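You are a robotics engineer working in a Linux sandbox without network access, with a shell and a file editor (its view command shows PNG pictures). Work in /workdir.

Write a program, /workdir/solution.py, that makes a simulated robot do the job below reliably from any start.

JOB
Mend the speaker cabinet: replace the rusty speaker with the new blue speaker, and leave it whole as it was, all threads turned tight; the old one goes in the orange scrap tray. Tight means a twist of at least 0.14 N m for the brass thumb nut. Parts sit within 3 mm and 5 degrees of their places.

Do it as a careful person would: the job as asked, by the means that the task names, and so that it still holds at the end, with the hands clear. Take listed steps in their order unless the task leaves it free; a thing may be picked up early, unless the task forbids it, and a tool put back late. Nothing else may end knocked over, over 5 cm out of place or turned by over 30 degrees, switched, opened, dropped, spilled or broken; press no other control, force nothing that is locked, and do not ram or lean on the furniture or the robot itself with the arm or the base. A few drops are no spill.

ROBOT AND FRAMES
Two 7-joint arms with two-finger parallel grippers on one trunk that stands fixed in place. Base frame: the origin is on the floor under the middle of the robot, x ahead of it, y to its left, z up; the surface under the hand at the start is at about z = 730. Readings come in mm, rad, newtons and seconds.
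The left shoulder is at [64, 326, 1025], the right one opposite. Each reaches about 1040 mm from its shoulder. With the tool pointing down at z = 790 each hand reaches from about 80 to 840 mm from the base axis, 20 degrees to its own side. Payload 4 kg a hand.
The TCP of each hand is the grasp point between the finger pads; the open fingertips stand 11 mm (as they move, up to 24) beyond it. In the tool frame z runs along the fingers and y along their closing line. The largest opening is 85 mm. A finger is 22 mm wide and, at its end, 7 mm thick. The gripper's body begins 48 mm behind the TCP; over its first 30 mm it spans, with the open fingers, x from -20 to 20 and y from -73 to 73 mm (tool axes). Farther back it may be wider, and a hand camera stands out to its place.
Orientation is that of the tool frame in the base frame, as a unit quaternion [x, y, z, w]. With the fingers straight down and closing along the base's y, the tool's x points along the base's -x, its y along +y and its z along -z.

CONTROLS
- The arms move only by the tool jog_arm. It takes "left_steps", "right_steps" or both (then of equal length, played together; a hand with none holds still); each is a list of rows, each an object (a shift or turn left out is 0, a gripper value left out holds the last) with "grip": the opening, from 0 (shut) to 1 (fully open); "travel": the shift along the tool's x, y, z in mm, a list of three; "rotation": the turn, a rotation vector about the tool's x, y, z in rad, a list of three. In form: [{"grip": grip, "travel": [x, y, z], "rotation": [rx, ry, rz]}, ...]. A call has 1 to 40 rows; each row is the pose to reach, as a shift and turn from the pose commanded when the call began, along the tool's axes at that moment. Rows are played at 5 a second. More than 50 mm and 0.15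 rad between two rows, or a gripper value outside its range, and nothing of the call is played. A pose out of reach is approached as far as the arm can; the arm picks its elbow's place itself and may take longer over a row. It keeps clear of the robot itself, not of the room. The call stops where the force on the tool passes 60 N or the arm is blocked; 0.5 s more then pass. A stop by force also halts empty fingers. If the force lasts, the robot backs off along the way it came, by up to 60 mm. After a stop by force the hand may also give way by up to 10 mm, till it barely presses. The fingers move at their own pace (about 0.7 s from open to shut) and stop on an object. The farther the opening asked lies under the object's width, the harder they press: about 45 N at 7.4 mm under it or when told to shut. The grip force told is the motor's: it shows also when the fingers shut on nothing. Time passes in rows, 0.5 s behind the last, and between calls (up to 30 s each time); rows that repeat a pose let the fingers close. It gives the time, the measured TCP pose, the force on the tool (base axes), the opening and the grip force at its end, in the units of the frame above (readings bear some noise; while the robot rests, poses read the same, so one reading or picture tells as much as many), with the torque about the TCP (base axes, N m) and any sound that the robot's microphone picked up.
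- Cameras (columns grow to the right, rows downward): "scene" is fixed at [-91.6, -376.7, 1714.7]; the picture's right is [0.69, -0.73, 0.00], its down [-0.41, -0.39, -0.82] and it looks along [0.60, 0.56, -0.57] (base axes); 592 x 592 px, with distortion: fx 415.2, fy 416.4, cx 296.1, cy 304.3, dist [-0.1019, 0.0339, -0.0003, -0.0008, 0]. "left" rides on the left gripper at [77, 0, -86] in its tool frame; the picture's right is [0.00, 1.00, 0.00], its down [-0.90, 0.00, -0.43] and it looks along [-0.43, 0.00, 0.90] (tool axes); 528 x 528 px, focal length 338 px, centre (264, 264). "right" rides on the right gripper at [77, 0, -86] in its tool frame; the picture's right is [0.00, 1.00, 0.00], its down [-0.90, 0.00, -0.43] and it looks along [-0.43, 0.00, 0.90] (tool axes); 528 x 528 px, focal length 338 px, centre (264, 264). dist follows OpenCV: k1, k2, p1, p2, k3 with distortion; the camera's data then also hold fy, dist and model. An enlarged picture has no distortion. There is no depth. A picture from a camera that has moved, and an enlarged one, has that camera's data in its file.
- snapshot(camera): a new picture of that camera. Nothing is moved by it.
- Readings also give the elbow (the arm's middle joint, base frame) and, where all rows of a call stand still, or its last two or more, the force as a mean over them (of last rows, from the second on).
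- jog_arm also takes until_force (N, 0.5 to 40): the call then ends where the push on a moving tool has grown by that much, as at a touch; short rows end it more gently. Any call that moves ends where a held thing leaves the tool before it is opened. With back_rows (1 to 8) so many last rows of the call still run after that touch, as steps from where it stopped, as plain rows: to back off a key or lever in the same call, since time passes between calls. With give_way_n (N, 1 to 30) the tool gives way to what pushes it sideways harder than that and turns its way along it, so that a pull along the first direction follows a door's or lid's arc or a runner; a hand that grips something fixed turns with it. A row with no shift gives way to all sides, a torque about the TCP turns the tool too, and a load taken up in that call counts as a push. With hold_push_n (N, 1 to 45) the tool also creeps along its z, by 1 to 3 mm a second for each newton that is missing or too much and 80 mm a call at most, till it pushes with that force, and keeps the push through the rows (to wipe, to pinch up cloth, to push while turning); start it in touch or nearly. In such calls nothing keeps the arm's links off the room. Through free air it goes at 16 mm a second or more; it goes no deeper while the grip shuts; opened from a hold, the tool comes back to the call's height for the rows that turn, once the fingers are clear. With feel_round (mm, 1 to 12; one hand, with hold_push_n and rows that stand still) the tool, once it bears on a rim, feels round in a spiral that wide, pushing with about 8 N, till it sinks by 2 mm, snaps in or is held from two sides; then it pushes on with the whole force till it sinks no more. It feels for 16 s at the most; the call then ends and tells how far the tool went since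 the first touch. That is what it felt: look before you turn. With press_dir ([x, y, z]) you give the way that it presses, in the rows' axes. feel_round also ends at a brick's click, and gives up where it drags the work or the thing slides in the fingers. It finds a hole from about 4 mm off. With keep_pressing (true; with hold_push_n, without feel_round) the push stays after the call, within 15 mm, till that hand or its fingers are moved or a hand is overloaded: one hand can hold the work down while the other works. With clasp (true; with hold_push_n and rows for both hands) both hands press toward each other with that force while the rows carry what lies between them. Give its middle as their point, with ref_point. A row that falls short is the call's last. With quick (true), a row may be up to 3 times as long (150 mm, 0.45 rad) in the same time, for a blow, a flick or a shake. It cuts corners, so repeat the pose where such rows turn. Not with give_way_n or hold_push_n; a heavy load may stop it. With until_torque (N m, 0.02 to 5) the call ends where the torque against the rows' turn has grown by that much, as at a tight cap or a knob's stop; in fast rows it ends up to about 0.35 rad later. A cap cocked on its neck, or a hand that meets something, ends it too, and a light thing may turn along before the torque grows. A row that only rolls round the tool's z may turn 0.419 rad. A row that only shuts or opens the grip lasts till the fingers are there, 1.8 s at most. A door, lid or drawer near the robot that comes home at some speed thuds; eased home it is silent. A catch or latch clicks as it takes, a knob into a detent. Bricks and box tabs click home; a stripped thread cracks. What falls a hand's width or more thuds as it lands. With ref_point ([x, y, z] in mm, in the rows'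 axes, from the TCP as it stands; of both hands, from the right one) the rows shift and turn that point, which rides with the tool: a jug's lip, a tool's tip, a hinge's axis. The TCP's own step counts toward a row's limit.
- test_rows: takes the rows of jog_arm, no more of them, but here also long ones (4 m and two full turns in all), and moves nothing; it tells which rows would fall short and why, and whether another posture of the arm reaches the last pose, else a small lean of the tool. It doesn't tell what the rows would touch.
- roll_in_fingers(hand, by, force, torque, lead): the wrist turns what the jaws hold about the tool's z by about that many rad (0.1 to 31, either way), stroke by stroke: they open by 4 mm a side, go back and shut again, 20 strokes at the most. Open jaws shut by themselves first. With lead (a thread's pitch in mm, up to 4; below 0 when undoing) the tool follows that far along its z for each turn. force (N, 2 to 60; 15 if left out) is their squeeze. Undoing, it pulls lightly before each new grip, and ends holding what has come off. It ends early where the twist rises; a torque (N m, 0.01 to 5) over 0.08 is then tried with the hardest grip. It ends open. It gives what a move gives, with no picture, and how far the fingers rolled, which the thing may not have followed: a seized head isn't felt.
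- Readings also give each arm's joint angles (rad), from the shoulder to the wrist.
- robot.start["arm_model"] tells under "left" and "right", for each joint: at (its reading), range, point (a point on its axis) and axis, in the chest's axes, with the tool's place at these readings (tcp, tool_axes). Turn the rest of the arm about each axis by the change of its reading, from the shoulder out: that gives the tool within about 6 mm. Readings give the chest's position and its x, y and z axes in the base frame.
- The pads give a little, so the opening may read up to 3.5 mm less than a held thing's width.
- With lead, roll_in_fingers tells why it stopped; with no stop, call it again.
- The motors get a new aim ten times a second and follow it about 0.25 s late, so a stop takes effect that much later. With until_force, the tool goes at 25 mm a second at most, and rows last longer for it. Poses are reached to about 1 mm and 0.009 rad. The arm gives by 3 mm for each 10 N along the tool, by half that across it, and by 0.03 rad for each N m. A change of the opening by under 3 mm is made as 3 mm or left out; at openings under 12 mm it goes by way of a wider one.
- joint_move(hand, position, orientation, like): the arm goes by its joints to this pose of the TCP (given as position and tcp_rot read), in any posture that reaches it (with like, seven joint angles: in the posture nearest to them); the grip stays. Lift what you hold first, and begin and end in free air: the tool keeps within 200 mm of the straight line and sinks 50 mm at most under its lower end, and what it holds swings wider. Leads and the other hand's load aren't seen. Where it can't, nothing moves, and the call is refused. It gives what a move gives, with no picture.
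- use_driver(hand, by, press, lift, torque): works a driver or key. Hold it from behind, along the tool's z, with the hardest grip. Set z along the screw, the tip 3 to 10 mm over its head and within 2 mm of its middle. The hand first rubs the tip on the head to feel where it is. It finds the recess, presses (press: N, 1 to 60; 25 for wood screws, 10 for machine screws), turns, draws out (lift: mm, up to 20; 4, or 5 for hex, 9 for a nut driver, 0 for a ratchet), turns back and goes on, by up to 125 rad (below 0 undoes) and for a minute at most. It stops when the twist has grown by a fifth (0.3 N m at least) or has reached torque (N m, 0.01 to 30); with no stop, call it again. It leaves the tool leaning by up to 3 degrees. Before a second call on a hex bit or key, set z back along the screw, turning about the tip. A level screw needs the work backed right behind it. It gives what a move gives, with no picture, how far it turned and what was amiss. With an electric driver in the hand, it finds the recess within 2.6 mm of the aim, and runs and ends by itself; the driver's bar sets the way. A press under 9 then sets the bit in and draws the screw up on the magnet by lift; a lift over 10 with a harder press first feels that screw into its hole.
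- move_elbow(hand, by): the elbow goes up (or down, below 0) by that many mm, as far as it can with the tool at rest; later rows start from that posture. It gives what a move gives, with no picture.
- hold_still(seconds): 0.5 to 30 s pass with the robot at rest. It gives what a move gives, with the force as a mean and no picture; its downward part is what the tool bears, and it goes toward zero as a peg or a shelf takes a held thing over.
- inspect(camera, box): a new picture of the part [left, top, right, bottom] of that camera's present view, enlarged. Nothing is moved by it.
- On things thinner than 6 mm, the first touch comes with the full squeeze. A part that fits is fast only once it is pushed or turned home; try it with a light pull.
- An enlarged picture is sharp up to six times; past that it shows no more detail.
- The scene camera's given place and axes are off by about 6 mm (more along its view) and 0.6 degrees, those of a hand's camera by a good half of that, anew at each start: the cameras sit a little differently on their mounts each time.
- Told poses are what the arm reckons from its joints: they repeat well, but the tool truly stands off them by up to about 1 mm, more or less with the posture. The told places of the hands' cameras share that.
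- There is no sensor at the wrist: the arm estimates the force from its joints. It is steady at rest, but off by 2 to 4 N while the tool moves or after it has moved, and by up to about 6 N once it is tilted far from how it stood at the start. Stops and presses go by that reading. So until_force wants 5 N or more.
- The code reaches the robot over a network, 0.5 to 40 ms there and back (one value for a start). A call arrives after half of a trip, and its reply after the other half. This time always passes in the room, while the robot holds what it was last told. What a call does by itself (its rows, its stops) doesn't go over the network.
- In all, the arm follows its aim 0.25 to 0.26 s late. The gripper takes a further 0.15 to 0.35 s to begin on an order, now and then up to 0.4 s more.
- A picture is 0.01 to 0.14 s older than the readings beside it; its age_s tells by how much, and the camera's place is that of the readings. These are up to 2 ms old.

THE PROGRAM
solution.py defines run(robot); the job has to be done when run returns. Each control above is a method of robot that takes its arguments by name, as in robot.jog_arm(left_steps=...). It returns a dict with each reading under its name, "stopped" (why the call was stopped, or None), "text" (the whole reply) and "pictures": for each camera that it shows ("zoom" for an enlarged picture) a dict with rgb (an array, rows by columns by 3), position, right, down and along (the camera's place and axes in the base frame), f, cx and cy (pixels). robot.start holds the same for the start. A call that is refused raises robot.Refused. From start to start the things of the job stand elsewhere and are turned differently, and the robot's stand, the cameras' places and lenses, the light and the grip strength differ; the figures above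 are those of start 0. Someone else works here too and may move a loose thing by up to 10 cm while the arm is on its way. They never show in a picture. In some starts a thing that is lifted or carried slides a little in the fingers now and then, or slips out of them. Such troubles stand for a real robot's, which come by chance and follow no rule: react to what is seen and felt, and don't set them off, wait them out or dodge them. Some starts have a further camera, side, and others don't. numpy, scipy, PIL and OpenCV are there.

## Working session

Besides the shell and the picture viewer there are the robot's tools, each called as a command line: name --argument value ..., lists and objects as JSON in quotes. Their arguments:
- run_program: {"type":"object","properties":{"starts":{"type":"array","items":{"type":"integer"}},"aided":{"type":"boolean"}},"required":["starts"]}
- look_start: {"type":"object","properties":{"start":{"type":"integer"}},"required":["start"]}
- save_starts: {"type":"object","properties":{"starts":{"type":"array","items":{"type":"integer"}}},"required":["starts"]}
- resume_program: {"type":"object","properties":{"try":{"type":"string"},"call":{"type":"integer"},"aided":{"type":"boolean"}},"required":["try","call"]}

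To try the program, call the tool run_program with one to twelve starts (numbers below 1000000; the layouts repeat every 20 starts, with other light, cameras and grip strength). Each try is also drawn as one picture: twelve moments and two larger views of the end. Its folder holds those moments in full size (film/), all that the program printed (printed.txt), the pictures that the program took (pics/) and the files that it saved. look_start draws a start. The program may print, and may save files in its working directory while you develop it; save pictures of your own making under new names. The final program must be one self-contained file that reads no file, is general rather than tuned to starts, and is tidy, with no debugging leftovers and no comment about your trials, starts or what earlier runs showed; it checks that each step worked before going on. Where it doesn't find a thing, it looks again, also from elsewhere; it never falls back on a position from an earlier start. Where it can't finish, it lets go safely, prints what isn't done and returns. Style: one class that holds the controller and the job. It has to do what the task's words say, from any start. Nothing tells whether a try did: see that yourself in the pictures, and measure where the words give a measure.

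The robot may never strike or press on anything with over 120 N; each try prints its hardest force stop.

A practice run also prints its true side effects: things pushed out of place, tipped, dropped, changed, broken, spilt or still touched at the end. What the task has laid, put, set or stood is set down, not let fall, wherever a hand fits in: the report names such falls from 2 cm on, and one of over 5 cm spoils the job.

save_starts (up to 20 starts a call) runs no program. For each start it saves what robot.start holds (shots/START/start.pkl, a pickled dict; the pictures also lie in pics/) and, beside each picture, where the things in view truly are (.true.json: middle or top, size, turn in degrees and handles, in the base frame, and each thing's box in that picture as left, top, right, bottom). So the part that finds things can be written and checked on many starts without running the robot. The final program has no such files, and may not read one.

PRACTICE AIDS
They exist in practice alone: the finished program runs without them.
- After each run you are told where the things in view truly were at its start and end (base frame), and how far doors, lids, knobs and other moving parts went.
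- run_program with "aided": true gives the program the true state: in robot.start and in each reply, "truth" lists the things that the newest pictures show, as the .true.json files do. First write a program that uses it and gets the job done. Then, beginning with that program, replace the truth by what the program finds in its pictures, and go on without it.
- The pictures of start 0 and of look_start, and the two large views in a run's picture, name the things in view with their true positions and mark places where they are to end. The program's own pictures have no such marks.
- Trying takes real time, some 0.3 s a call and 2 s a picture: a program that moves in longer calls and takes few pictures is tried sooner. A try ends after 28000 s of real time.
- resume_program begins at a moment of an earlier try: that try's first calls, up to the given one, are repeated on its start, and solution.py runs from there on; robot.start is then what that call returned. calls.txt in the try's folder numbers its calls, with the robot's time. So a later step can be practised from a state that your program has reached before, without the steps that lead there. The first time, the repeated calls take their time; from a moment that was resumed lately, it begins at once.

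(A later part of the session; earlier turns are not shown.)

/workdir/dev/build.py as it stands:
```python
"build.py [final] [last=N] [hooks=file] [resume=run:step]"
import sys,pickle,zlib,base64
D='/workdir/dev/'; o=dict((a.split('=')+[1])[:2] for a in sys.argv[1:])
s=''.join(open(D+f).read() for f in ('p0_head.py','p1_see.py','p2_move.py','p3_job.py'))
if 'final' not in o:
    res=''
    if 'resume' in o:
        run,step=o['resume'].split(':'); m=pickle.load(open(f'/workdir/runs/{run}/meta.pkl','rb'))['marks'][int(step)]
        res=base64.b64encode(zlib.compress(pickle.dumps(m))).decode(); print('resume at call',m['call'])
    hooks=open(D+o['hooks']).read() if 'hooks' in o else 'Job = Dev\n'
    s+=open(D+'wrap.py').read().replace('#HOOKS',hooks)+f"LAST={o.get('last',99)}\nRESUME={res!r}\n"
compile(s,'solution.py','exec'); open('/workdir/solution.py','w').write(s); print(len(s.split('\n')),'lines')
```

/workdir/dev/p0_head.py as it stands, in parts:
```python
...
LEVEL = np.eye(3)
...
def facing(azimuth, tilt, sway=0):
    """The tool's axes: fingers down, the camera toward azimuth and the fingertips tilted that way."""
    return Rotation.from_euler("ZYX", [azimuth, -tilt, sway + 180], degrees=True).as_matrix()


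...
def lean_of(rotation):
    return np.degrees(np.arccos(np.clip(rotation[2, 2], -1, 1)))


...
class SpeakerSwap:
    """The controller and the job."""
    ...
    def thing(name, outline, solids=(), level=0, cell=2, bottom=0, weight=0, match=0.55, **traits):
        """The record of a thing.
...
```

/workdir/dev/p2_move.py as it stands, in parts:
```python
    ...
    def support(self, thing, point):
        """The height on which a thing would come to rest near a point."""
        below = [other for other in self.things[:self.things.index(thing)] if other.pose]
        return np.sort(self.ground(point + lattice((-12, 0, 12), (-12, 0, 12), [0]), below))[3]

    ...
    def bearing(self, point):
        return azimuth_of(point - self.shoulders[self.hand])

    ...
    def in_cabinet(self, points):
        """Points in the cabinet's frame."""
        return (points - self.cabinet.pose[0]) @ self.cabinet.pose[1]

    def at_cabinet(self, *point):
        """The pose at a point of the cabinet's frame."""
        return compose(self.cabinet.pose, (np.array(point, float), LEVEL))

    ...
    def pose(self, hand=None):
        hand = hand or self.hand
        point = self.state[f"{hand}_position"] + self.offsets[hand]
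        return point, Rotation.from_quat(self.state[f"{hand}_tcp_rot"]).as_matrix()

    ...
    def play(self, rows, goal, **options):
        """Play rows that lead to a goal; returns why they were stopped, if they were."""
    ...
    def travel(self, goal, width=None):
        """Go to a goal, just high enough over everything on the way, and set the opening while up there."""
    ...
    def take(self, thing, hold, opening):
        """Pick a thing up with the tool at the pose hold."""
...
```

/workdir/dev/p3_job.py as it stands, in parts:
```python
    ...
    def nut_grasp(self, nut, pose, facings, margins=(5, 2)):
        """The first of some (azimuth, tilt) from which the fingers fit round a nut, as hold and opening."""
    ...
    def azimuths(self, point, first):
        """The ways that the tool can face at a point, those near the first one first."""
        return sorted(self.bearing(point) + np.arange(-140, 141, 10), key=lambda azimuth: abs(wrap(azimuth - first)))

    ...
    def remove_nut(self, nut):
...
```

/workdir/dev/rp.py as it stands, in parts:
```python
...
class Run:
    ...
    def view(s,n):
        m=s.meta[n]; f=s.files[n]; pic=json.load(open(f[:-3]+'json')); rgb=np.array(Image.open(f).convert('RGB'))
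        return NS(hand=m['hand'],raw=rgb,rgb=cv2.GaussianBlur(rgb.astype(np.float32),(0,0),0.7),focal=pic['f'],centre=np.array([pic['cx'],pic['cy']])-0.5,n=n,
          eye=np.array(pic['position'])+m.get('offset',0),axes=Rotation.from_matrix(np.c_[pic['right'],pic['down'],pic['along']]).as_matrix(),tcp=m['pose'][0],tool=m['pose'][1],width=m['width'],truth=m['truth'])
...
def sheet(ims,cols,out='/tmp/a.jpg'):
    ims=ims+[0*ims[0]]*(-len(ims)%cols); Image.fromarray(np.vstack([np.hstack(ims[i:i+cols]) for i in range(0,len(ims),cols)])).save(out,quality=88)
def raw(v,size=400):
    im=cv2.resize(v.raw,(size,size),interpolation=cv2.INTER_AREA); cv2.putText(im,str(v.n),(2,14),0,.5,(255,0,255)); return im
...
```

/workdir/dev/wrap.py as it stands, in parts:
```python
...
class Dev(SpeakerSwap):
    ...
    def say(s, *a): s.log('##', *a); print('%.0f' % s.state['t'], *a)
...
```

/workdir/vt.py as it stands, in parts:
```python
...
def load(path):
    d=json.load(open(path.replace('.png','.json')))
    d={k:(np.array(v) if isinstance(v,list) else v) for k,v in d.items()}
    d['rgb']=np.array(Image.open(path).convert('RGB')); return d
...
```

```bash
cd /workdir; f=$(ls shots/0/pics/*scene*.true.json | head -1); python3 -c "
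import json;d=json.load(open('$f'));print(type(d)); 
for t in (d if isinstance(d,list) else d.get('things',d)): print(str(t)[:260])"; cat runs/015_start131/printed.txt; ls runs/015_start131; cat dev/ds.py | head -40
```

```text
<class 'dict'>
{'name': 'new blue speaker', 'centre': [736.0, -125.0, 766.0], 'size': [120.0, 120.0, 48.0], 'yaw': -8.0, 'tilt': 0, 'foot_top_z': [742.0, 790.0], 'box': [397, 403, 454, 449]}
{'name': 'brass thumb nut', 'centre': [632.0, 239.0, 774.0], 'size': [20.0, 20.0, 24.0], 'yaw': -90.0, 'tilt': 0, 'foot_top_z': [762.0, 786.0], 'box': [307, 371, 313, 380]}
{'name': 'brass thumb nut', 'centre': [632.0, 141.0, 774.0], 'size': [20.0, 20.0, 24.0], 'yaw': -90.0, 'tilt': 0, 'foot_top_z': [762.0, 786.0], 'box': [330, 387, 337, 396]}
{'name': 'brown back panel', 'centre': [681.0, 190.0, 818.0], 'size': [250.0, 130.0, 30.0], 'yaw': -90.0, 'tilt': 0, 'foot_top_z': [803.0, 833.0], 'box': [290, 338, 377, 398]}
{'name': 'rusty speaker', 'centre': [681.0, 190.0, 782.0], 'size': [120.0, 120.0, 48.0], 'yaw': -90.0, 'tilt': 0, 'foot_top_z': [758.0, 806.0], 'box': [306, 373, 342, 398]}
{'name': 'cab scrap', 'top': [568.0, -120.0, 746.0], 'size': [169.0, 149.0], 'yaw': -90.0}
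{'name': 'orange scrap tray', 'centre': [568.0, -120.0, 756.0], 'size': [175.0, 155.0, 28.0], 'yaw': -90.0, 'tilt': 0, 'foot_top_z': [742.0, 770.0], 'box': [350, 421, 436, 499]}
{'name': 'cream speaker cabinet', 'centre': [670.0, 190.0, 779.0], 'size': [250.0, 242.0, 75.0], 'yaw': -90.0, 'tilt': 0, 'foot_top_z': [742.0, 817.0], 'box': [280, 333, 385, 420]}
{'name': 'speaker cabinet work board', 'centre': [646.0, 190.0, 744.0], 'size': [850.0, 330.0, 28.0], 'yaw': -90.0, 'tilt': 0, 'foot_top_z': [730.0, 758.0], 'box': [202, 313, 472, 513]}
{'name': 'black power plug', 'centre': [840.0, -80.0, 736.0], 'size': [12.0, 12.0, 38.0], 'yaw': 0.0, 'tilt': 90, 'foot_top_z': [728.0, 743.0]}
Setback: nut 3 slipped out of the fingers.
The cabinet is mended.
t 1582.8
calls.txt
film
film.png
log.txt
meta.pkl
pics
printed.txt
solution.py
"replay of the nut measurements in the logs"
from rp import *
import re
def cases(pattern):
    for d in sorted(glob.glob('/workdir/runs/'+pattern)):
        name=os.path.basename(d); r=Run(name); L=open(d+'/log.txt').read(); seen=set()
        for m in re.finditer(r'> measure (nut \d) (True|False) \[([^]]*)\].* \[(\d+), (\d+)\]',L):
            ns=(int(m.group(4)),int(m.group(5)))
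            if ns in seen: continue
            seen.add(ns); yield r,name,m.group(1),ns
def around_of(j,vs):
    W=np.zeros((3,3)); M=np.zeros(3)
    for v in vs:
        ray=v.axes[:,2]; A=LEVEL-np.outer(ray,ray); W+=A; M+=A@v.eye
    return vs[0].eye+165*vs[0].axes[:,2]
def replay(r,nutname,ns):
    j=r.at(ns[0]); vs=[r.view(n) for n in ns]; nut=[t for t in j.nuts if t.name==nutname][0]
    j.views=lambda *a: iter(vs); fits=[]; old=SpeakerSwap.fit
    def fit(*a,**k): fits.append(old(j,*a,**k)); return fits[-1]
    j.fit=fit; ok=j.measure(nut,around_of(j,vs)); del j.fit
    return j,vs,nut,ok,fits
```

```bash
cd /workdir/dev; cat > h_nut.py <<'E'
class Job(Dev):
    def steps(s):
        s.rng = np.random.default_rng(int(s.robot.start['pictures']['left']['rgb'].sum()) % 100000)
        out = SpeakerSwap.steps(s); out = [out[0], out[2], out[3]]
        for k in range(6): out += [('drop', s.drop), ('get', s.get)]
        return out
    def get(s):
        nut = s.nuts[0]; ok = s.remove_nut(nut)
        if ok: print('  ok after', s.passes, 'passes', s.n - s.n0, 'calls')
        return ok
    def locate(s, thing, *a):
        try: super().locate(thing, *a)
        finally:
            if getattr(s, 'fresh', 0):
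                s.fresh = 0; s.say('  found', s.in_cabinet(thing.pose[0]).round(), 'lean %.0f' % lean_of(thing.pose[1]), s.n - s.n0)
    def drop(s):
        nut = s.nuts[0]; s.locate(nut)
        grasp = s.nut_grasp(nut, nut.pose, list(product(s.azimuths(nut.pose[0], s.bearing(nut.pose[0])), [0])))
        s.take(nut, *grasp)
        x, y = s.rng.uniform(-60, 55), s.rng.uniform(-60, 140); v = s.rng.choice([0, 0, 30, -30])
        if v < 0: y = max(y, 30)
        p = s.at_cabinet(x, y - v, 102)[0]; tool = facing(s.bearing(p) + s.rng.uniform(-120, 120), 0)
        s.travel((p, tool)); s.load = None
        step = s.cabinet.pose[1][:, 1] @ s.aim[1] * v
        s.play([{'grip': 0.4, 'travel': (step * k).tolist()} for k in (1, 2, 3)], s.aim); s.aim = s.pose()
        point = p + s.cabinet.pose[1][:, 1] * v * 2
        nut.pose = np.r_[point[:2], s.support(nut, point) + 12], LEVEL
        s.say('drop at %.0f %.0f v %d' % (x, y, v)); s.n0 = s.n; s.fresh = 1
        return True
E
python3 build.py hooks=h_nut.py
```

```text
1271 lines
```

run_program --starts '[200,205,207,214,201,203,216,210]' --aided true

```text
start 200: the program ran to its end; ended at 613 s after 378 calls; force stops 0; side effects: none; picture: runs/016_start200/film.png
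truly, at the start (base frame, mm): new blue speaker middle [736.0, -125.0, 766.0], turned -8.0 degrees; brass thumb nut middle [632.0, 239.0, 774.0], turned -90.0 degrees; brass thumb nut middle [632.0, 141.0, 774.0], turned -90.0 degrees; brown back panel middle [681.0, 190.0, 818.0], turned -90.0 degrees; rusty speaker middle [681.0, 190.0, 782.0], turned -90.0 degrees; cab scrap top [568.0, -120.0, 746.0], turned -90.0 degrees; orange scrap tray middle [568.0, -120.0, 756.0], turned -90.0 degrees; cream speaker cabinet middle [670.0, 190.0, 779.0], turned -90.0 degrees; speaker cabinet work board middle [646.0, 190.0, 744.0], turned -90.0 degrees; black power plug middle [840.0, -80.0, 736.0], turned 0.0 degrees; black power lead middle [861.0, -192.0, 733.0]; black power plug middle [882.0, -80.0, 736.0], turned 0.0 degrees
truly, at the end (base frame, mm): new blue speaker middle [712.0, -145.0, 766.0], turned 6.0 degrees; brass thumb nut middle [606.0, 188.0, 767.0], turned 73.0 degrees; brass thumb nut middle [730.0, 238.0, 774.0], turned -90.0 degrees; brass thumb nut middle [730.0, 140.0, 774.0], turned -90.0 degrees; brown back panel middle [555.0, 480.0, 757.0], turned -90.0 degrees; rusty speaker middle [681.0, 189.0, 782.0], turned -90.0 degrees; cab scrap top [568.0, -120.0, 746.0], turned -90.0 degrees; cream speaker cabinet middle [670.0, 189.0, 779.0], turned -90.0 degrees; speaker cabinet work board middle [646.0, 190.0, 744.0], turned -90.0 degrees; orange scrap tray middle [568.0, -120.0, 756.0], turned -90.0 degrees
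272 drop at 22 28 v 30
298   found [85. 11.  9.] lean 88 19
  ok after 2 passes 64 calls
392 drop at -52 30 v -30
605   found [-52.   0.  16.] lean 0 157
Setback: nut 1 is nowhere to be seen.
Not done: get; drop; get; drop; get; drop; get; drop; get.
t 612.5

start 205: the program ran to its end; ended at 768 s after 496 calls; force stops 0; side effects: none; picture: runs/016_start205/film.png
truly, at the start (base frame, mm): new blue speaker middle [737.0, 25.0, 766.0], turned 99.0 degrees; brass thumb nut middle [632.0, 289.0, 774.0], turned -90.0 degrees; brass thumb nut middle [632.0, 191.0, 774.0], turned -90.0 degrees; brown back panel middle [681.0, 240.0, 818.0], turned -90.0 degrees; rusty speaker middle [681.0, 240.0, 782.0], turned -90.0 degrees; cab scrap top [568.0, -70.0, 746.0], turned -90.0 degrees; cream speaker cabinet middle [670.0, 240.0, 779.0], turned -90.0 degrees; speaker cabinet work board middle [646.0, 240.0, 744.0], turned -90.0 degrees; orange scrap tray middle [568.0, -70.0, 756.0], turned -90.0 degrees
truly, at the end (base frame, mm): new blue speaker middle [736.0, 25.0, 766.0], turned 99.0 degrees; brass thumb nut middle [614.0, 257.0, 767.0], turned -104.0 degrees; brass thumb nut middle [632.0, 191.0, 774.0], turned -90.0 degrees; brass thumb nut middle [730.0, 191.0, 774.0], turned -90.0 degrees; brown back panel middle [555.0, 530.0, 757.0], turned -90.0 degrees; rusty speaker middle [681.0, 240.0, 782.0], turned -90.0 degrees; cab scrap top [568.0, -70.0, 746.0], turned -90.0 degrees; cream speaker cabinet middle [670.0, 240.0, 779.0], turned -90.0 degrees; speaker cabinet work board middle [646.0, 240.0, 744.0], turned -90.0 degrees; orange scrap tray middle [568.0, -70.0, 756.0], turned -90.0 degrees
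259 drop at 30 30 v -30
286   found [83.  4.  9.] lean 89 21
Setback: nut 1 is no longer where it was.
  ok after 3 passes 85 calls
411 drop at -4 -31 v 0
429   found [-23. -92.   8.] lean 90 17
  ok after 1 passes 48 calls
504 drop at -39 13 v 0
760   found [-39.  13.  23.] lean 0 189
Setback: nut 1 is nowhere to be seen.
Not done: get; drop; get; drop; get; drop; get.
t 768.0

start 207: the program ran to its end; ended at 989 s after 618 calls; force stops 0; side effects: none; picture: runs/016_start207/film.png
truly, at the start (base frame, mm): new blue speaker middle [760.0, -193.0, 766.0], turned 170.0 degrees; brass thumb nut middle [632.0, 139.0, 774.0], turned -90.0 degrees; brass thumb nut middle [632.0, 41.0, 774.0], turned -90.0 degrees; brown back panel middle [681.0, 90.0, 818.0], turned -90.0 degrees; rusty speaker middle [681.0, 90.0, 782.0], turned -90.0 degrees; cab scrap top [568.0, -220.0, 746.0], turned -90.0 degrees; orange scrap tray middle [568.0, -220.0, 756.0], turned -90.0 degrees; cream speaker cabinet middle [670.0, 90.0, 779.0], turned -90.0 degrees; speaker cabinet work board middle [646.0, 90.0, 744.0], turned -90.0 degrees
truly, at the end (base frame, mm): new blue speaker middle [760.0, -193.0, 766.0], turned 170.0 degrees; brass thumb nut middle [687.0, 425.0, 754.0], turned -24.0 degrees; brass thumb nut middle [730.0, 139.0, 774.0], turned -90.0 degrees; brass thumb nut middle [632.0, 41.0, 774.0], turned -90.0 degrees; brass thumb nut middle [730.0, 41.0, 774.0], turned -90.0 degrees; brown back panel middle [553.0, 379.0, 757.0], turned -90.0 degrees; rusty speaker middle [681.0, 90.0, 782.0], turned -90.0 degrees; cab scrap top [568.0, -220.0, 746.0], turned -90.0 degrees; cream speaker cabinet middle [670.0, 90.0, 779.0],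 turned -90.0 degrees; speaker cabinet work board middle [646.0, 90.0, 744.0], turned -90.0 degrees; purple jack plug middle [840.0, 372.0, 736.0], turned -180.0 degrees
Setback: nut 1 slipped out of the fingers.
262 drop at -36 56 v -30
288   found [-38.  71.   9.] lean 92 20
  ok after 2 passes 66 calls
Setback: nut 1 slipped out of the fingers.
413 drop at 11 115 v 30
469   found [ 20. 201.  -7.] lean 91 42
  ok after 2 passes 86 calls
566 drop at 29 131 v 30
595   found [ 31. 226.  -8.] lean 90 22
  ok after 2 passes 64 calls
687 drop at -17 -13 v 30
711   found [-14.  -1.  59.] lean 0 18
  ok after 1 passes 39 calls
767 drop at 36 112 v 0
780   found [57. 71.  9.] lean 94 11
  ok after 2 passes 57 calls
884 drop at -22 -31 v 0
908   found [-45. -96.   9.] lean 91 20
  ok after 2 passes 67 calls
The cabinet is mended.
t 988.9

start 214: the program ran to its end; ended at 965 s after 613 calls; force stops 0; side effects: none; picture: runs/016_start214/film.png
truly, at the start (base frame, mm): new blue speaker middle [736.0, -200.0, 766.0], turned -90.0 degrees; brass thumb nut middle [632.0, 89.0, 774.0], turned -90.0 degrees; brass thumb nut middle [632.0, -9.0, 774.0], turned -90.0 degrees; brown back panel middle [681.0, 40.0, 818.0], turned -90.0 degrees; rusty speaker middle [681.0, 40.0, 782.0], turned -90.0 degrees; cab scrap top [568.0, -270.0, 746.0], turned -90.0 degrees; orange scrap tray middle [568.0, -270.0, 756.0], turned -90.0 degrees; cream speaker cabinet middle [670.0, 40.0, 779.0], turned -90.0 degrees; speaker cabinet work board middle [646.0, 40.0, 744.0], turned -90.0 degrees; black power plug middle [840.0, -230.0, 736.0], turned 0.0 degrees
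truly, at the end (base frame, mm): new blue speaker middle [742.0, -196.0, 766.0], turned -92.0 degrees; brass thumb nut middle [707.0, 155.0, 823.0], turned -90.0 degrees; brass thumb nut middle [729.0, 89.0, 774.0], turned -90.0 degrees; brass thumb nut middle [631.0, -9.0, 774.0], turned -90.0 degrees; brass thumb nut middle [729.0, -9.0, 774.0], turned -90.0 degrees; brown back panel middle [556.0, 330.0, 757.0], turned -90.0 degrees; rusty speaker middle [680.0, 40.0, 782.0], turned -90.0 degrees; cab scrap top [568.0, -270.0, 746.0], turned -90.0 degrees; cream speaker cabinet middle [669.0, 40.0, 779.0], turned -90.0 degrees; speaker cabinet work board middle [646.0, 40.0, 744.0], turned -90.0 degrees; purple jack plug middle [840.0, 322.0, 736.0], turned -180.0 degrees
268 drop at 5 42 v 0
293   found [11. 71.  9.] lean 92 20
Setback: nut 1 is no longer where it was.
  ok after 2 passes 67 calls
392 drop at 43 77 v 0
419   found [13. 79.  9.] lean 90 20
  ok after 2 passes 66 calls
524 drop at -38 128 v 0
542   found [-31. 187.  -7.] lean 91 13
Setback: nut 1 is no longer where it was.
  ok after 2 passes 58 calls
646 drop at 41 82 v -30
667   found [40. 87. 12.] lean 3 17
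  ok after 1 passes 40 calls
729 drop at 27 105 v 30
956   found [ 27. 135.  -4.] lean 0 171
Setback: nut 1 is nowhere to be seen.
Not done: get; drop; get.
t 964.9

start 201: the program ran to its end; ended at 1027 s after 691 calls; force stops 0; side effects: none; picture: runs/016_start201/film.png
truly, at the start (base frame, mm): new blue speaker middle [813.0, -154.0, 766.0], turned -92.0 degrees; brass thumb nut middle [632.0, 189.0, 774.0], turned -90.0 degrees; brass thumb nut middle [632.0, 91.0, 774.0], turned -90.0 degrees; brown back panel middle [681.0, 140.0, 818.0], turned -90.0 degrees; rusty speaker middle [681.0, 140.0, 782.0], turned -90.0 degrees; cab scrap top [568.0, -170.0, 746.0], turned -90.0 degrees; cream speaker cabinet middle [670.0, 140.0, 779.0], turned -90.0 degrees; speaker cabinet work board middle [646.0, 140.0, 744.0], turned -90.0 degrees; orange scrap tray middle [568.0, -170.0, 756.0], turned -90.0 degrees
truly, at the end (base frame, mm): new blue speaker middle [820.0, -157.0, 766.0], turned -91.0 degrees; brass thumb nut middle [731.0, 206.0, 773.0], turned 76.0 degrees; brass thumb nut middle [730.0, 189.0, 774.0], turned -90.0 degrees; brass thumb nut middle [632.0, 91.0, 774.0], turned -90.0 degrees; brass thumb nut middle [730.0, 91.0, 774.0], turned -90.0 degrees; brown back panel middle [554.0, 430.0, 757.0], turned -90.0 degrees; rusty speaker middle [681.0, 140.0, 782.0], turned -90.0 degrees; cab scrap top [568.0, -170.0, 746.0], turned -90.0 degrees; cream speaker cabinet middle [670.0, 140.0, 779.0], turned -90.0 degrees; speaker cabinet work board middle [646.0, 140.0, 744.0], turned -90.0 degrees
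259 drop at -46 22 v 0
280   found [-69.  37.   8.] lean 98 18
  ok after 2 passes 65 calls
374 drop at 8 134 v 30
386   found [  7. 151.  -4.] lean 1 10
  ok after 0 passes 10 calls
Setback: nut 1 slipped out of the fingers.
457 drop at -9 30 v -30
515   found [-6. 19. 52.] lean 79 46
  ok after 2 passes 89 calls
608 drop at -15 -40 v 0
631   found [-38. -64.   9.] lean 93 18
  ok after 2 passes 62 calls
724 drop at 38 114 v -30
776   found [50. 66. 12.] lean 101 43
Setback: nut 1 is no longer where it was.
Setback: nut 1 is nowhere to be seen.
Not done: get; drop; get.
t 1027.0

start 203: the program ran to its end; ended at 936 s after 582 calls; force stops 0; side effects: none; picture: runs/016_start203/film.png
truly, at the start (base frame, mm): new blue speaker middle [744.0, -159.0, 766.0], turned 48.0 degrees; brass thumb nut middle [632.0, 189.0, 774.0], turned -90.0 degrees; brass thumb nut middle [632.0, 91.0, 774.0], turned -90.0 degrees; brown back panel middle [681.0, 140.0, 818.0], turned -90.0 degrees; rusty speaker middle [681.0, 140.0, 782.0], turned -90.0 degrees; cab scrap top [568.0, -170.0, 746.0], turned -90.0 degrees; orange scrap tray middle [568.0, -170.0, 756.0], turned -90.0 degrees; cream speaker cabinet middle [670.0, 140.0, 779.0], turned -90.0 degrees; speaker cabinet work board middle [646.0, 140.0, 744.0], turned -90.0 degrees
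truly, at the end (base frame, mm): new blue speaker middle [744.0, -159.0, 766.0], turned 48.0 degrees; brass thumb nut middle [693.0, 474.0, 754.0], turned 81.0 degrees; brass thumb nut middle [730.0, 189.0, 774.0], turned -90.0 degrees; brass thumb nut middle [632.0, 91.0, 774.0], turned -90.0 degrees; brass thumb nut middle [730.0, 91.0, 774.0], turned -90.0 degrees; brown back panel middle [557.0, 431.0, 757.0], turned -90.0 degrees; rusty speaker middle [681.0, 140.0, 782.0], turned -90.0 degrees; cab scrap top [568.0, -170.0, 746.0], turned -90.0 degrees; cream speaker cabinet middle [670.0, 140.0, 779.0], turned -90.0 degrees; speaker cabinet work board middle [646.0, 140.0, 744.0], turned -90.0 degrees
255 drop at -52 35 v 30
266   found [-54.  72.  12.] lean 0 9
  ok after 1 passes 31 calls
327 drop at 14 48 v -30
346   found [ 9. 88.  9.] lean 90 17
  ok after 2 passes 63 calls
443 drop at -46 133 v -30
467   found [-43. 156.  -7.] lean 89 19
  ok after 2 passes 65 calls
567 drop at 10 51 v -30
591   found [24. 97.  9.] lean 91 18
  ok after 1 passes 44 calls
664 drop at -40 24 v 30
690   found [-88.  36.  12.] lean 180 21
  ok after 3 passes 90 calls
830 drop at 26 -41 v 0
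855   found [ 26. -64.  10.] lean 92 20
  ok after 2 passes 67 calls
The cabinet is mended.
t 936.4

start 216: the program ran to its end; ended at 773 s after 481 calls; force stops 0; side effects: none; picture: runs/016_start216/film.png
truly, at the start (base frame, mm): new blue speaker middle [749.0, -189.0, 766.0], turned 26.0 degrees; brass thumb nut middle [632.0, 139.0, 774.0], turned -90.0 degrees; brass thumb nut middle [632.0, 41.0, 774.0], turned -90.0 degrees; brown back panel middle [681.0, 90.0, 818.0], turned -90.0 degrees; rusty speaker middle [681.0, 90.0, 782.0], turned -90.0 degrees; cab scrap top [568.0, -220.0, 746.0], turned -90.0 degrees; cream speaker cabinet middle [670.0, 90.0, 779.0], turned -90.0 degrees; speaker cabinet work board middle [646.0, 90.0, 744.0], turned -90.0 degrees; orange scrap tray middle [568.0, -220.0, 756.0], turned -90.0 degrees
truly, at the end (base frame, mm): new blue speaker middle [749.0, -189.0, 766.0], turned 26.0 degrees; brass thumb nut middle [692.0, 425.0, 754.0], turned 3.0 degrees; brass thumb nut middle [730.0, 139.0, 774.0], turned -90.0 degrees; brass thumb nut middle [632.0, 41.0, 774.0], turned -90.0 degrees; brass thumb nut middle [730.0, 41.0, 774.0], turned -90.0 degrees; brown back panel middle [557.0, 380.0, 757.0], turned -90.0 degrees; rusty speaker middle [681.0, 90.0, 782.0], turned -90.0 degrees; cab scrap top [568.0, -220.0, 746.0], turned -90.0 degrees; cream speaker cabinet middle [670.0, 90.0, 779.0], turned -90.0 degrees; speaker cabinet work board middle [646.0, 90.0, 744.0], turned -90.0 degrees; purple jack plug middle [840.0, 372.0, 736.0], turned -180.0 degrees
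261 drop at 8 61 v 0
280   found [10. 85.  8.] lean 89 17
  ok after 2 passes 61 calls
373 drop at -28 58 v 0
383   found [-28.  57.  15.] lean 1 8
  ok after 1 passes 30 calls
442 drop at -24 33 v 0
468   found [-44.  96.   9.] lean 89 19
  ok after 1 passes 44 calls
534 drop at 4 30 v -30
558   found [ 8. 20. 54.] lean 3 17
Setback: nut 1 is no longer where it was.
  ok after 2 passes 53 calls
638 drop at 30 67 v 0
648   found [31. 69. 11.] lean 1 8
  ok after 1 passes 31 calls
709 drop at -10 30 v -30
734   found [-11.  17.  60.] lean 0 19
  ok after 1 passes 40 calls
The cabinet is mended.
t 773.2

start 210: the program ran to its end; ended at 1182 s after 759 calls; force stops 0; side effects: none; picture: runs/016_start210/film.png
truly, at the start (base frame, mm): new blue speaker middle [743.0, -79.0, 766.0], turned -17.0 degrees; brass thumb nut middle [632.0, 239.0, 774.0], turned -90.0 degrees; brass thumb nut middle [632.0, 141.0, 774.0], turned -90.0 degrees; brown back panel middle [681.0, 190.0, 818.0], turned -90.0 degrees; rusty speaker middle [681.0, 190.0, 782.0], turned -90.0 degrees; cab scrap top [568.0, -120.0, 746.0], turned -90.0 degrees; cream speaker cabinet middle [670.0, 190.0, 779.0], turned -90.0 degrees; speaker cabinet work board middle [646.0, 190.0, 744.0], turned -90.0 degrees; orange scrap tray middle [568.0, -120.0, 756.0], turned -90.0 degrees
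truly, at the end (base frame, mm): new blue speaker middle [743.0, -79.0, 766.0], turned -17.0 degrees; brass thumb nut middle [610.0, 249.0, 767.0], turned -7.0 degrees; brass thumb nut middle [730.0, 239.0, 774.0], turned -90.0 degrees; brass thumb nut middle [632.0, 141.0, 774.0], turned -90.0 degrees; brass thumb nut middle [730.0, 141.0, 774.0], turned -90.0 degrees; brown back panel middle [554.0, 479.0, 757.0], turned -90.0 degrees; rusty speaker middle [681.0, 190.0, 782.0], turned -90.0 degrees; cab scrap top [568.0, -120.0, 746.0], turned -90.0 degrees; cream speaker cabinet middle [670.0, 190.0, 779.0], turned -90.0 degrees; speaker cabinet work board middle [646.0, 190.0, 744.0], turned -90.0 degrees; orange scrap tray middle [568.0, -120.0, 756.0], turned -90.0 degrees
Setback: nut 1 slipped out of the fingers.
264 drop at -49 37 v -30
302   found [-79.  35.   9.] lean 90 31
  ok after 3 passes 94 calls
Setback: nut 1 slipped out of the fingers.
471 drop at -54 99 v -30
497   found [-31.  98.  10.] lean 90 21
  ok after 2 passes 68 calls
602 drop at 32 31 v 0
627   found [26. 62. 13.] lean 110 19
  ok after 2 passes 66 calls
731 drop at -24 -24 v 0
758   found [-70. -24.  10.] lean 166 19
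  ok after 3 passes 84 calls
Setback: nut 1 slipped out of the fingers.
941 drop at -55 -34 v 0
1172   found [-55. -34.  16.] lean 0 173
Setback: nut 1 is nowhere to be seen.
Not done: get; drop; get.
t 1181.9
```

```bash
cd /workdir/runs; for s in 200 205 210 201 214; do echo == $s; tac 016_start$s/log.txt | awk '{print} /## drop/{exit}' | tac | grep "search\|>" | head -14 | cut -c1-200; done
```

```text
== 200
   search nut 1 220 0.0s 0.36 [613.2 178.7 774.3] l90
   search nut 1 224 0.0s 0.36 [641.7 176.9 774.3] l90
   > measure nut 1 False [627.3 179.5 792.3] yaw 156.5 lean 91.1 head -23 [220, 224] 0.28 0.21 0.32 0.16 0.18 0.15 0.28 0.18 0.20 0.16 0.17 0.15 0.25 0.20 0.35 0.21
   search nut 1 227 0.9s 0.94 [632.  139.7 772.3] l0 0.82 [731.5 239.3 772.3] l0 0.65 [606.4 187.5 770.3] l90 0.44 [665.2 155.1 781.3] l90
   > measure nut 1 False [627.3 179.5 792.3] yaw 156.5 lean 91.1 head -23 [220, 224] 
   search nut 1 230 1.0s 1.02 [633.  140.7 772.3] l0 0.81 [731.6 239.3 772.3] l0 0.55 [606.8 186.9 770.3] l90 0.48 [573.1 255.2 754.3] l90
   search nut 1 233 0.0s 0.34 [571.6 237.1 770.3] l90
   search nut 1 237 0.0s 0.31 [570.8 251.  770.3] l90
   > measure nut 1 False [572.  244.3 761.7] yaw -18.0 lean 90.4 head 162 [233, 237] 0.16 0.13 0.16 0.21 0.22 0.11 0.19 0.08 0.30 0.31 0.26 0.24 0.18 0.14 0.19 0.11
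   search nut 1 240 1.0s 0.94 [729.1 238.3 772.3] l0 0.93 [631.4 139.6 772.3] l0 0.92 [729.1 139.6 772.3] l0 0.55 [587.6 295.6 770.3] l90
   search nut 1 244 0.0s 0.54 [585.6 297.6 770.3] l90
   search nut 1 247 0.0s 0.50 [591.6 288.6 770.3] l90
   > measure nut 1 False [592.9 290.3 800.1] yaw -60.5 lean 93.2 head 119 [244, 247] 0.22 0.22 0.16 0.23 0.25 0.21 0.22 0.20 0.14 0.18 0.40 0.27 0.13 0.23 0.13 0.16
   > measure nut 1 False [592.9 290.3 800.1] yaw -60.5 lean 93.2 head 119 [244, 247] 
== 205
   search nut 1 306 0.0s 0.43 [647.5 258.2 779.8] l90
   search nut 1 310 0.1s 0.42 [644.4 244.  781.8] l180
   > measure nut 1 False [644.2 252.5 763.8] yaw -7.7 lean 91.1 head 172 [306, 310] 0.20 0.25 0.29 0.30 0.23 0.31 0.16 0.14 0.21 0.15 0.21 0.15 0.25 0.18 0.25 0.20
   search nut 1 313 1.0s 0.96 [631.1 189.3 774.8] l0 0.77 [730.3 188.3 770.8] l0 0.63 [613.9 255.3 768.8] l90 0.54 [586.5 346.  768.8] l90
   > measure nut 1 False [644.2 252.5 763.8] yaw -7.7 lean 91.1 head 172 [306, 310] 
   search nut 1 317 0.1s 0.55 [590.5 335.  768.8] l90
   search nut 1 320 0.0s 0.55 [583.5 348.  768.8] l90
   > measure nut 1 False [590.5 336.9 796.9] yaw 2.4 lean 88.5 head -177 [317, 320] 0.20 0.10 0.07 0.07 0.14 0.26 0.20 0.05 0.07 0.07 0.18 0.10 0.16 0.05 0.14 0.26
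   search nut 1 324 1.0s 1.02 [730.1 188.8 770.8] l0 0.86 [630.9 189.2 774.8] l0 0.80 [729.9 288.2 774.8] l0 0.63 [581.1 350.5 768.8] l90
   search nut 1 327 0.0s 0.47 [721.3 247.7 786.8] l90
   search nut 1 331 0.0s 0.38 [707.3 259.9 786.8] l90
   > measure nut 1 False [712.6 254.2 763.9] yaw -31.1 lean 175.5 head 74 [327, 331] 0.25 0.28 0.36 0.19 0.13 0.21 0.20 0.15 0.34 0.15 0.19 0.12 0.18 0.17 0.18 0.15
   search nut 1 334 1.0s 0.95 [729.7 287.7 770.8] l0 0.94 [631.2 189.2 770.8] l0 0.92 [729.7 189.2 770.8] l0 0.54 [613.5 254.3 768.8] l90
   > measure nut 1 False [712.6 254.2 763.9] yaw -31.1 lean 175.5 head 74 [327, 331] 
== 210
   search nut 1 585 0.0s 0.76 [631.8 139.4 774.9] l0
   search nut 1 589 0.0s 0.83 [632.8 139.4 774.9] l0
   > measure nut 1 False [631.8 138.9 776.1] yaw 96.7 lean 89.8 head -83 [585, 589] 0.82 0.81 0.27 0.43 0.24 0.21 0.24 0.25 0.82 0.81 0.39 0.43 0.26 0.30 0.26 0.27
   search nut 1 592 0.8s 1.03 [632.8 139.4 774.9] l0 0.92 [730.8 139.4 774.9] l0 0.85 [729.8 237.4 774.9] l0 0.51 [589.2 286.5 770.9] l180
   search nut 1 596 0.0s 0.54 [594.2 290.3 768.9] l90
   search nut 1 601 0.0s 0.54 [589.2 294.5 770.9] l180
   > measure nut 1 False [592.1 292.9 780.5] yaw -11.9 lean 92.0 head 168 [596, 601] 0.25 0.19 0.18 0.20 0.17 0.20 0.23 0.27 0.21 0.25 0.12 0.16 0.17 0.16 0.12 0.15
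   > measure nut 1 False [592.1 292.9 780.5] yaw -11.9 lean 92.0 head 168 [596, 601] 
   search nut 1 605 0.9s 0.91 [730.8 139.4 774.9] l0 0.79 [729.8 237.4 774.9] l0 0.71 [632.8 139.4 774.9] l0 0.53 [610.7 247.9 768.9] l90
   search nut 1 608 0.0s 0.45 [652.4 165.6 781.9] l180
   search nut 1 612 0.0s 0.49 [659.  160.9 781.9] l180
   > measure nut 1 False [655.2 162.5 787.5] yaw -63.2 lean 96.2 head 117 [608, 612] 0.29 0.33 0.23 0.26 0.24 0.28 0.23 0.24 0.23 0.33 0.32 0.20 0.24 0.28 0.23 0.23
   search nut 1 615 0.0s 0.35 [709.3 163.4 779.9] l90
   search nut 1 619 0.0s 0.40 [713.8 168.9 779.9] l90
== 201
   search nut 1 470 0.0s 0.42 [729.  214.3 768.7] l90
   search nut 1 474 0.0s 0.55 [729.2 208.9 768.7] l90
   > measure nut 1 False [727.1 211.4 771.5] yaw -80.3 lean 176.1 head -130 [470, 474] 0.26 0.13 0.15 0.26 0.24 0.25 0.24 0.13 0.20 0.21 0.30 0.26 0.19 0.24 0.27 0.22
   search nut 1 477 1.1s 1.00 [730.2 188.5 774.7] l0 0.77 [730.2  91.1 774.7] l0 0.58 [769.4 245.8 770.7] l180 0.54 [598.4 239.9 768.7] l90
   search nut 1 481 0.0s 0.52 [763.1 242.7 768.7] l90
   search nut 1 484 0.0s 0.53 [768.4 248.8 770.7] l180
   > measure nut 1 False [764.9 245.5 779.9] yaw 99.9 lean 94.2 head -80 [481, 484] 0.17 0.17 0.12 0.12 0.19 0.20 0.21 0.07 0.17 0.09 0.11 0.12 0.17 0.07 0.19 0.17
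   search nut 1 489 0.0s 0.51 [588.7 244.  770.7] l0
   search nut 1 494 0.0s 0.51 [587.7 247.6 770.7] l180
   > measure nut 1 False [590.2 242.8 790.6] yaw -4.3 lean 89.8 head 176 [489, 494] 0.19 0.16 0.12 0.15 0.25 0.16 0.25 0.13 0.14 0.15 0.12 0.16 0.13 0.16 0.24 0.15
   search nut 1 498 0.9s 0.88 [730.2  91.2 774.7] l0 0.87 [729.2 189.3 774.7] l0 0.68 [632.   91.2 774.7] l0 0.55 [793.6 258.6 768.7] l90
   > measure nut 1 False [590.2 242.8 790.6] yaw -4.3 lean 89.8 head 176 [489, 494] 
   > measure nut 1 False [590.2 242.8 790.6] yaw -4.3 lean 89.8 head 176 [489, 494] 
   search nut 1 501 1.9s 0.95 [729.7  91.4 770.7] l0 0.95 [630.3  90.4 770.7] l0 0.91 [728.7 189.8 770.7] l0 0.67 [731.  210.5 768.7] l90
== 214
   search nut 1 442 0.1s 0.24 [698.7 165.6 751.7] l90
   search nut 1 445 0.0s 0.25 [706.2 163.7 751.7] l90
   > measure nut 1 False [706.  164.9 757.2] yaw 78.1 lean 90.6 head -102 [442, 445] 0.16 0.07 0.17 0.08 0.06 0.09 0.10 0.10 0.10 0.08 0.10 0.07 0.07 0.04 0.06 0.08
   search nut 1 448 0.8s 0.99 [729.   89.6 773.7] l0 0.64 [706.9 149.8 769.7] l180 0.40 [602.1 139.5 769.7] l0 0.39 [789.3 157.6 751.7] l90
   search nut 1 452 0.0s 0.30 [695.4 143.4 767.7] l90
   search nut 1 455 0.0s 0.32 [695.4 143.4 767.7] l90
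   > measure nut 1 False [697.5 144.7 761.7] yaw 82.0 lean 88.6 head -98 [452, 455] 0.12 0.11 0.09 0.12 0.12 0.01 0.09 0.12 0.12 0.12 0.15 0.11 0.08 0.12 0.05 0.01
   search nut 1 459 1.0s 0.93 [729.3  90.3 773.7] l0 0.68 [677.  154.2 769.7] l0 0.57 [590.4 139.1 767.7] l90 0.47 [780.3 156.  767.7] l90
   search nut 1 462 0.0s 0.63 [686.3 164.5 767.7] l90
   search nut 1 465 0.0s 0.42 [676.  145.2 769.7] l180
   > measure nut 1 False [682.5 158.  752.5] yaw 0.0 lean 5.2 head -83 [462, 465] 0.31 0.12 0.27 0.16 0.24 0.20 0.35 0.08 0.16 0.20 0.04 0.12 0.13 0.10 0.07 0.15
   search nut 1 470 0.0s 0.57 [586.4 138.1 767.7] l90
   search nut 1 473 0.1s 0.55 [581.4 145.1 767.7] l90
   > measure nut 1 False [584.7 139.8 774.2] yaw -0.0 lean 5.9 head 73 [470, 473] 0.12 0.15 0.26 0.10 0.12 0.16 0.12 0.15 0.15 0.16 0.17 0.19 0.19 0.13 0.11 0.15
```

```bash
cd /workdir/dev; tac ../runs/016_start201/log.txt | awk '{print} /## drop/{exit}' | tac | grep ">" | sed -n 3,12p | cut -c1-210; python3 rp.py 016_start201 4 380 470 474 501 505 508 512 ; cp /tmp/a.jpg /tmp/b.jpg; python3 rp.py 016_start214 4 380 448 459 462 465; python3 -c "
from PIL import Image; import numpy as np
Image.fromarray(np.vstack([np.array(Image.open(f)) for f in ('/tmp/b.jpg','/tmp/a.jpg')])).save('/tmp/a.jpg',quality=85)"
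```

```text
   > measure nut 1 False [590.2 242.8 790.6] yaw -4.3 lean 89.8 head 176 [489, 494] 0.19 0.16 0.12 0.15 0.25 0.16 0.25 0.13 0.14 0.15 0.12 0.16 0.13 0.16 0.24 0.15
   > measure nut 1 False [590.2 242.8 790.6] yaw -4.3 lean 89.8 head 176 [489, 494] 
   > measure nut 1 False [590.2 242.8 790.6] yaw -4.3 lean 89.8 head 176 [489, 494] 
   > measure nut 1 True [730.6 206.4 770.9] yaw -24.5 lean 101.0 head 156 [505, 508] 0.32 0.32 0.28 0.32 0.43 0.30 0.42 0.26 0.45 0.36 0.27 0.30 0.31 0.32 0.31 0.30
   > refine nut 1 False [730.1 207.7 770.9] yaw -28.1 lean 101.0 head 152 [514] 0.33
   > measure nut 1 False [729.1 205.9 772.1] yaw -176.5 lean 86.4 head 4 [523, 526] 0.30 0.31 0.25 0.22 0.18 0.31 0.24 0.29 0.26 0.26 0.22 0.31 0.27 0.16 0.24 0.28
   > measure nut 1 False [727.1 205.9 760.1] yaw -0.0 lean 0.6 head 147 [532, 536] 0.29 0.29 0.30 0.37 0.38 0.23 0.28 0.30 0.25 0.29 0.34 0.32 0.37 0.30 0.31 0.27
   > measure nut 1 False [592.8 235.3 784.2] yaw -94.7 lean 94.1 head 85 [543, 546] 0.18 0.10 0.07 0.12 0.07 0.11 0.18 0.19 0.17 0.22 0.10 0.06 0.10 0.12 0.09 0.10
   > measure nut 1 False [729.9 199.6 759.7] yaw 18.8 lean 86.9 head -161 [553, 557] 0.38 0.31 0.41 0.34 0.32 0.26 0.35 0.26 0.33 0.25 0.22 0.38 0.38 0.26 0.22 0.23
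   > measure nut 1 False [729.9 199.6 759.7] yaw 18.8 lean 86.9 head -161 [553, 557] Traceback (most recent call last):
  File "/workdir/dev/rp.py", line 37, in <module>
    r=Run(sys.argv[1]); sheet([raw(r.view(int(n)),int(sys.argv[3])) for n in sys.argv[4:]],int(sys.argv[2]))
                                   ~~~~~~^^^^^^^^
  File "/workdir/dev/rp.py", line 21, in view
    m=s.meta[n]; f=s.files[n]; pic=json.load(open(f[:-3]+'json')); rgb=np.array(Image.open(f).convert('RGB'))
      ~~~~~~^^^
KeyError: 512
Traceback (most recent call last):
  File "<string>", line 3, in <module>
    Image.fromarray(np.vstack([np.array(Image.open(f)) for f in ('/tmp/b.jpg','/tmp/a.jpg')])).save('/tmp/a.jpg',quality=85)
                    ~~~~~~~~~^^^^^^^^^^^^^^^^^^^^^^^^^^^^^^^^^^^^^^^^^^^^^^^^^^^^^^^^^^^^^^^^
ValueError: all the input array dimensions except for the concatenation axis must match exactly, but along dimension 1, the array at index 0 has size 1560 and the array at index 1 has size 1520
```

```bash
cd /workdir/dev; python3 - <<'E'
from rp import *
a=Run('016_start201'); b=Run('016_start214')
sheet([raw(a.view(n),360) for n in (470,474,501,505,508,514)]+[raw(b.view(n),360) for n in (448,459)],4)
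print([t for t in a.view(505).truth if 'nut' in t['name']]); print([t for t in b.view(448).truth if 'nut' in t['name']])
E
```

```text
[{'name': 'brass thumb nut', 'centre': [731.0, 206.0, 773.0], 'size': [20.0, 20.0, 24.0], 'yaw': 76.0, 'tilt': 140, 'foot_top_z': [756.0, 790.0]}, {'name': 'brass thumb nut', 'centre': [730.0, 189.0, 774.0], 'size': [20.0, 20.0, 24.0], 'yaw': -90.0, 'tilt': 0, 'foot_top_z': [762.0, 786.0]}, {'name': 'brass thumb nut', 'centre': [632.0, 91.0, 774.0], 'size': [20.0, 20.0, 24.0], 'yaw': -90.0, 'tilt': 0, 'foot_top_z': [762.0, 786.0]}]
[{'name': 'brass thumb nut', 'centre': [707.0, 155.0, 823.0], 'size': [20.0, 20.0, 24.0], 'yaw': -90.0, 'tilt': 0, 'foot_top_z': [811.0, 835.0]}, {'name': 'brass thumb nut', 'centre': [729.0, 89.0, 774.0], 'size': [20.0, 20.0, 24.0], 'yaw': -90.0, 'tilt': 0, 'foot_top_z': [762.0, 786.0]}, {'name': 'brass thumb nut', 'centre': [631.0, -9.0, 774.0], 'size': [20.0, 20.0, 24.0], 'yaw': -90.0, 'tilt': 0, 'foot_top_z': [762.0, 786.0]}, {'name': 'brass thumb nut', 'centre': [729.0, -9.0, 774.0], 'size': [20.0, 20.0, 24.0], 'yaw': -90.0, 'tilt': 0, 'foot_top_z': [762.0, 786.0]}]
```

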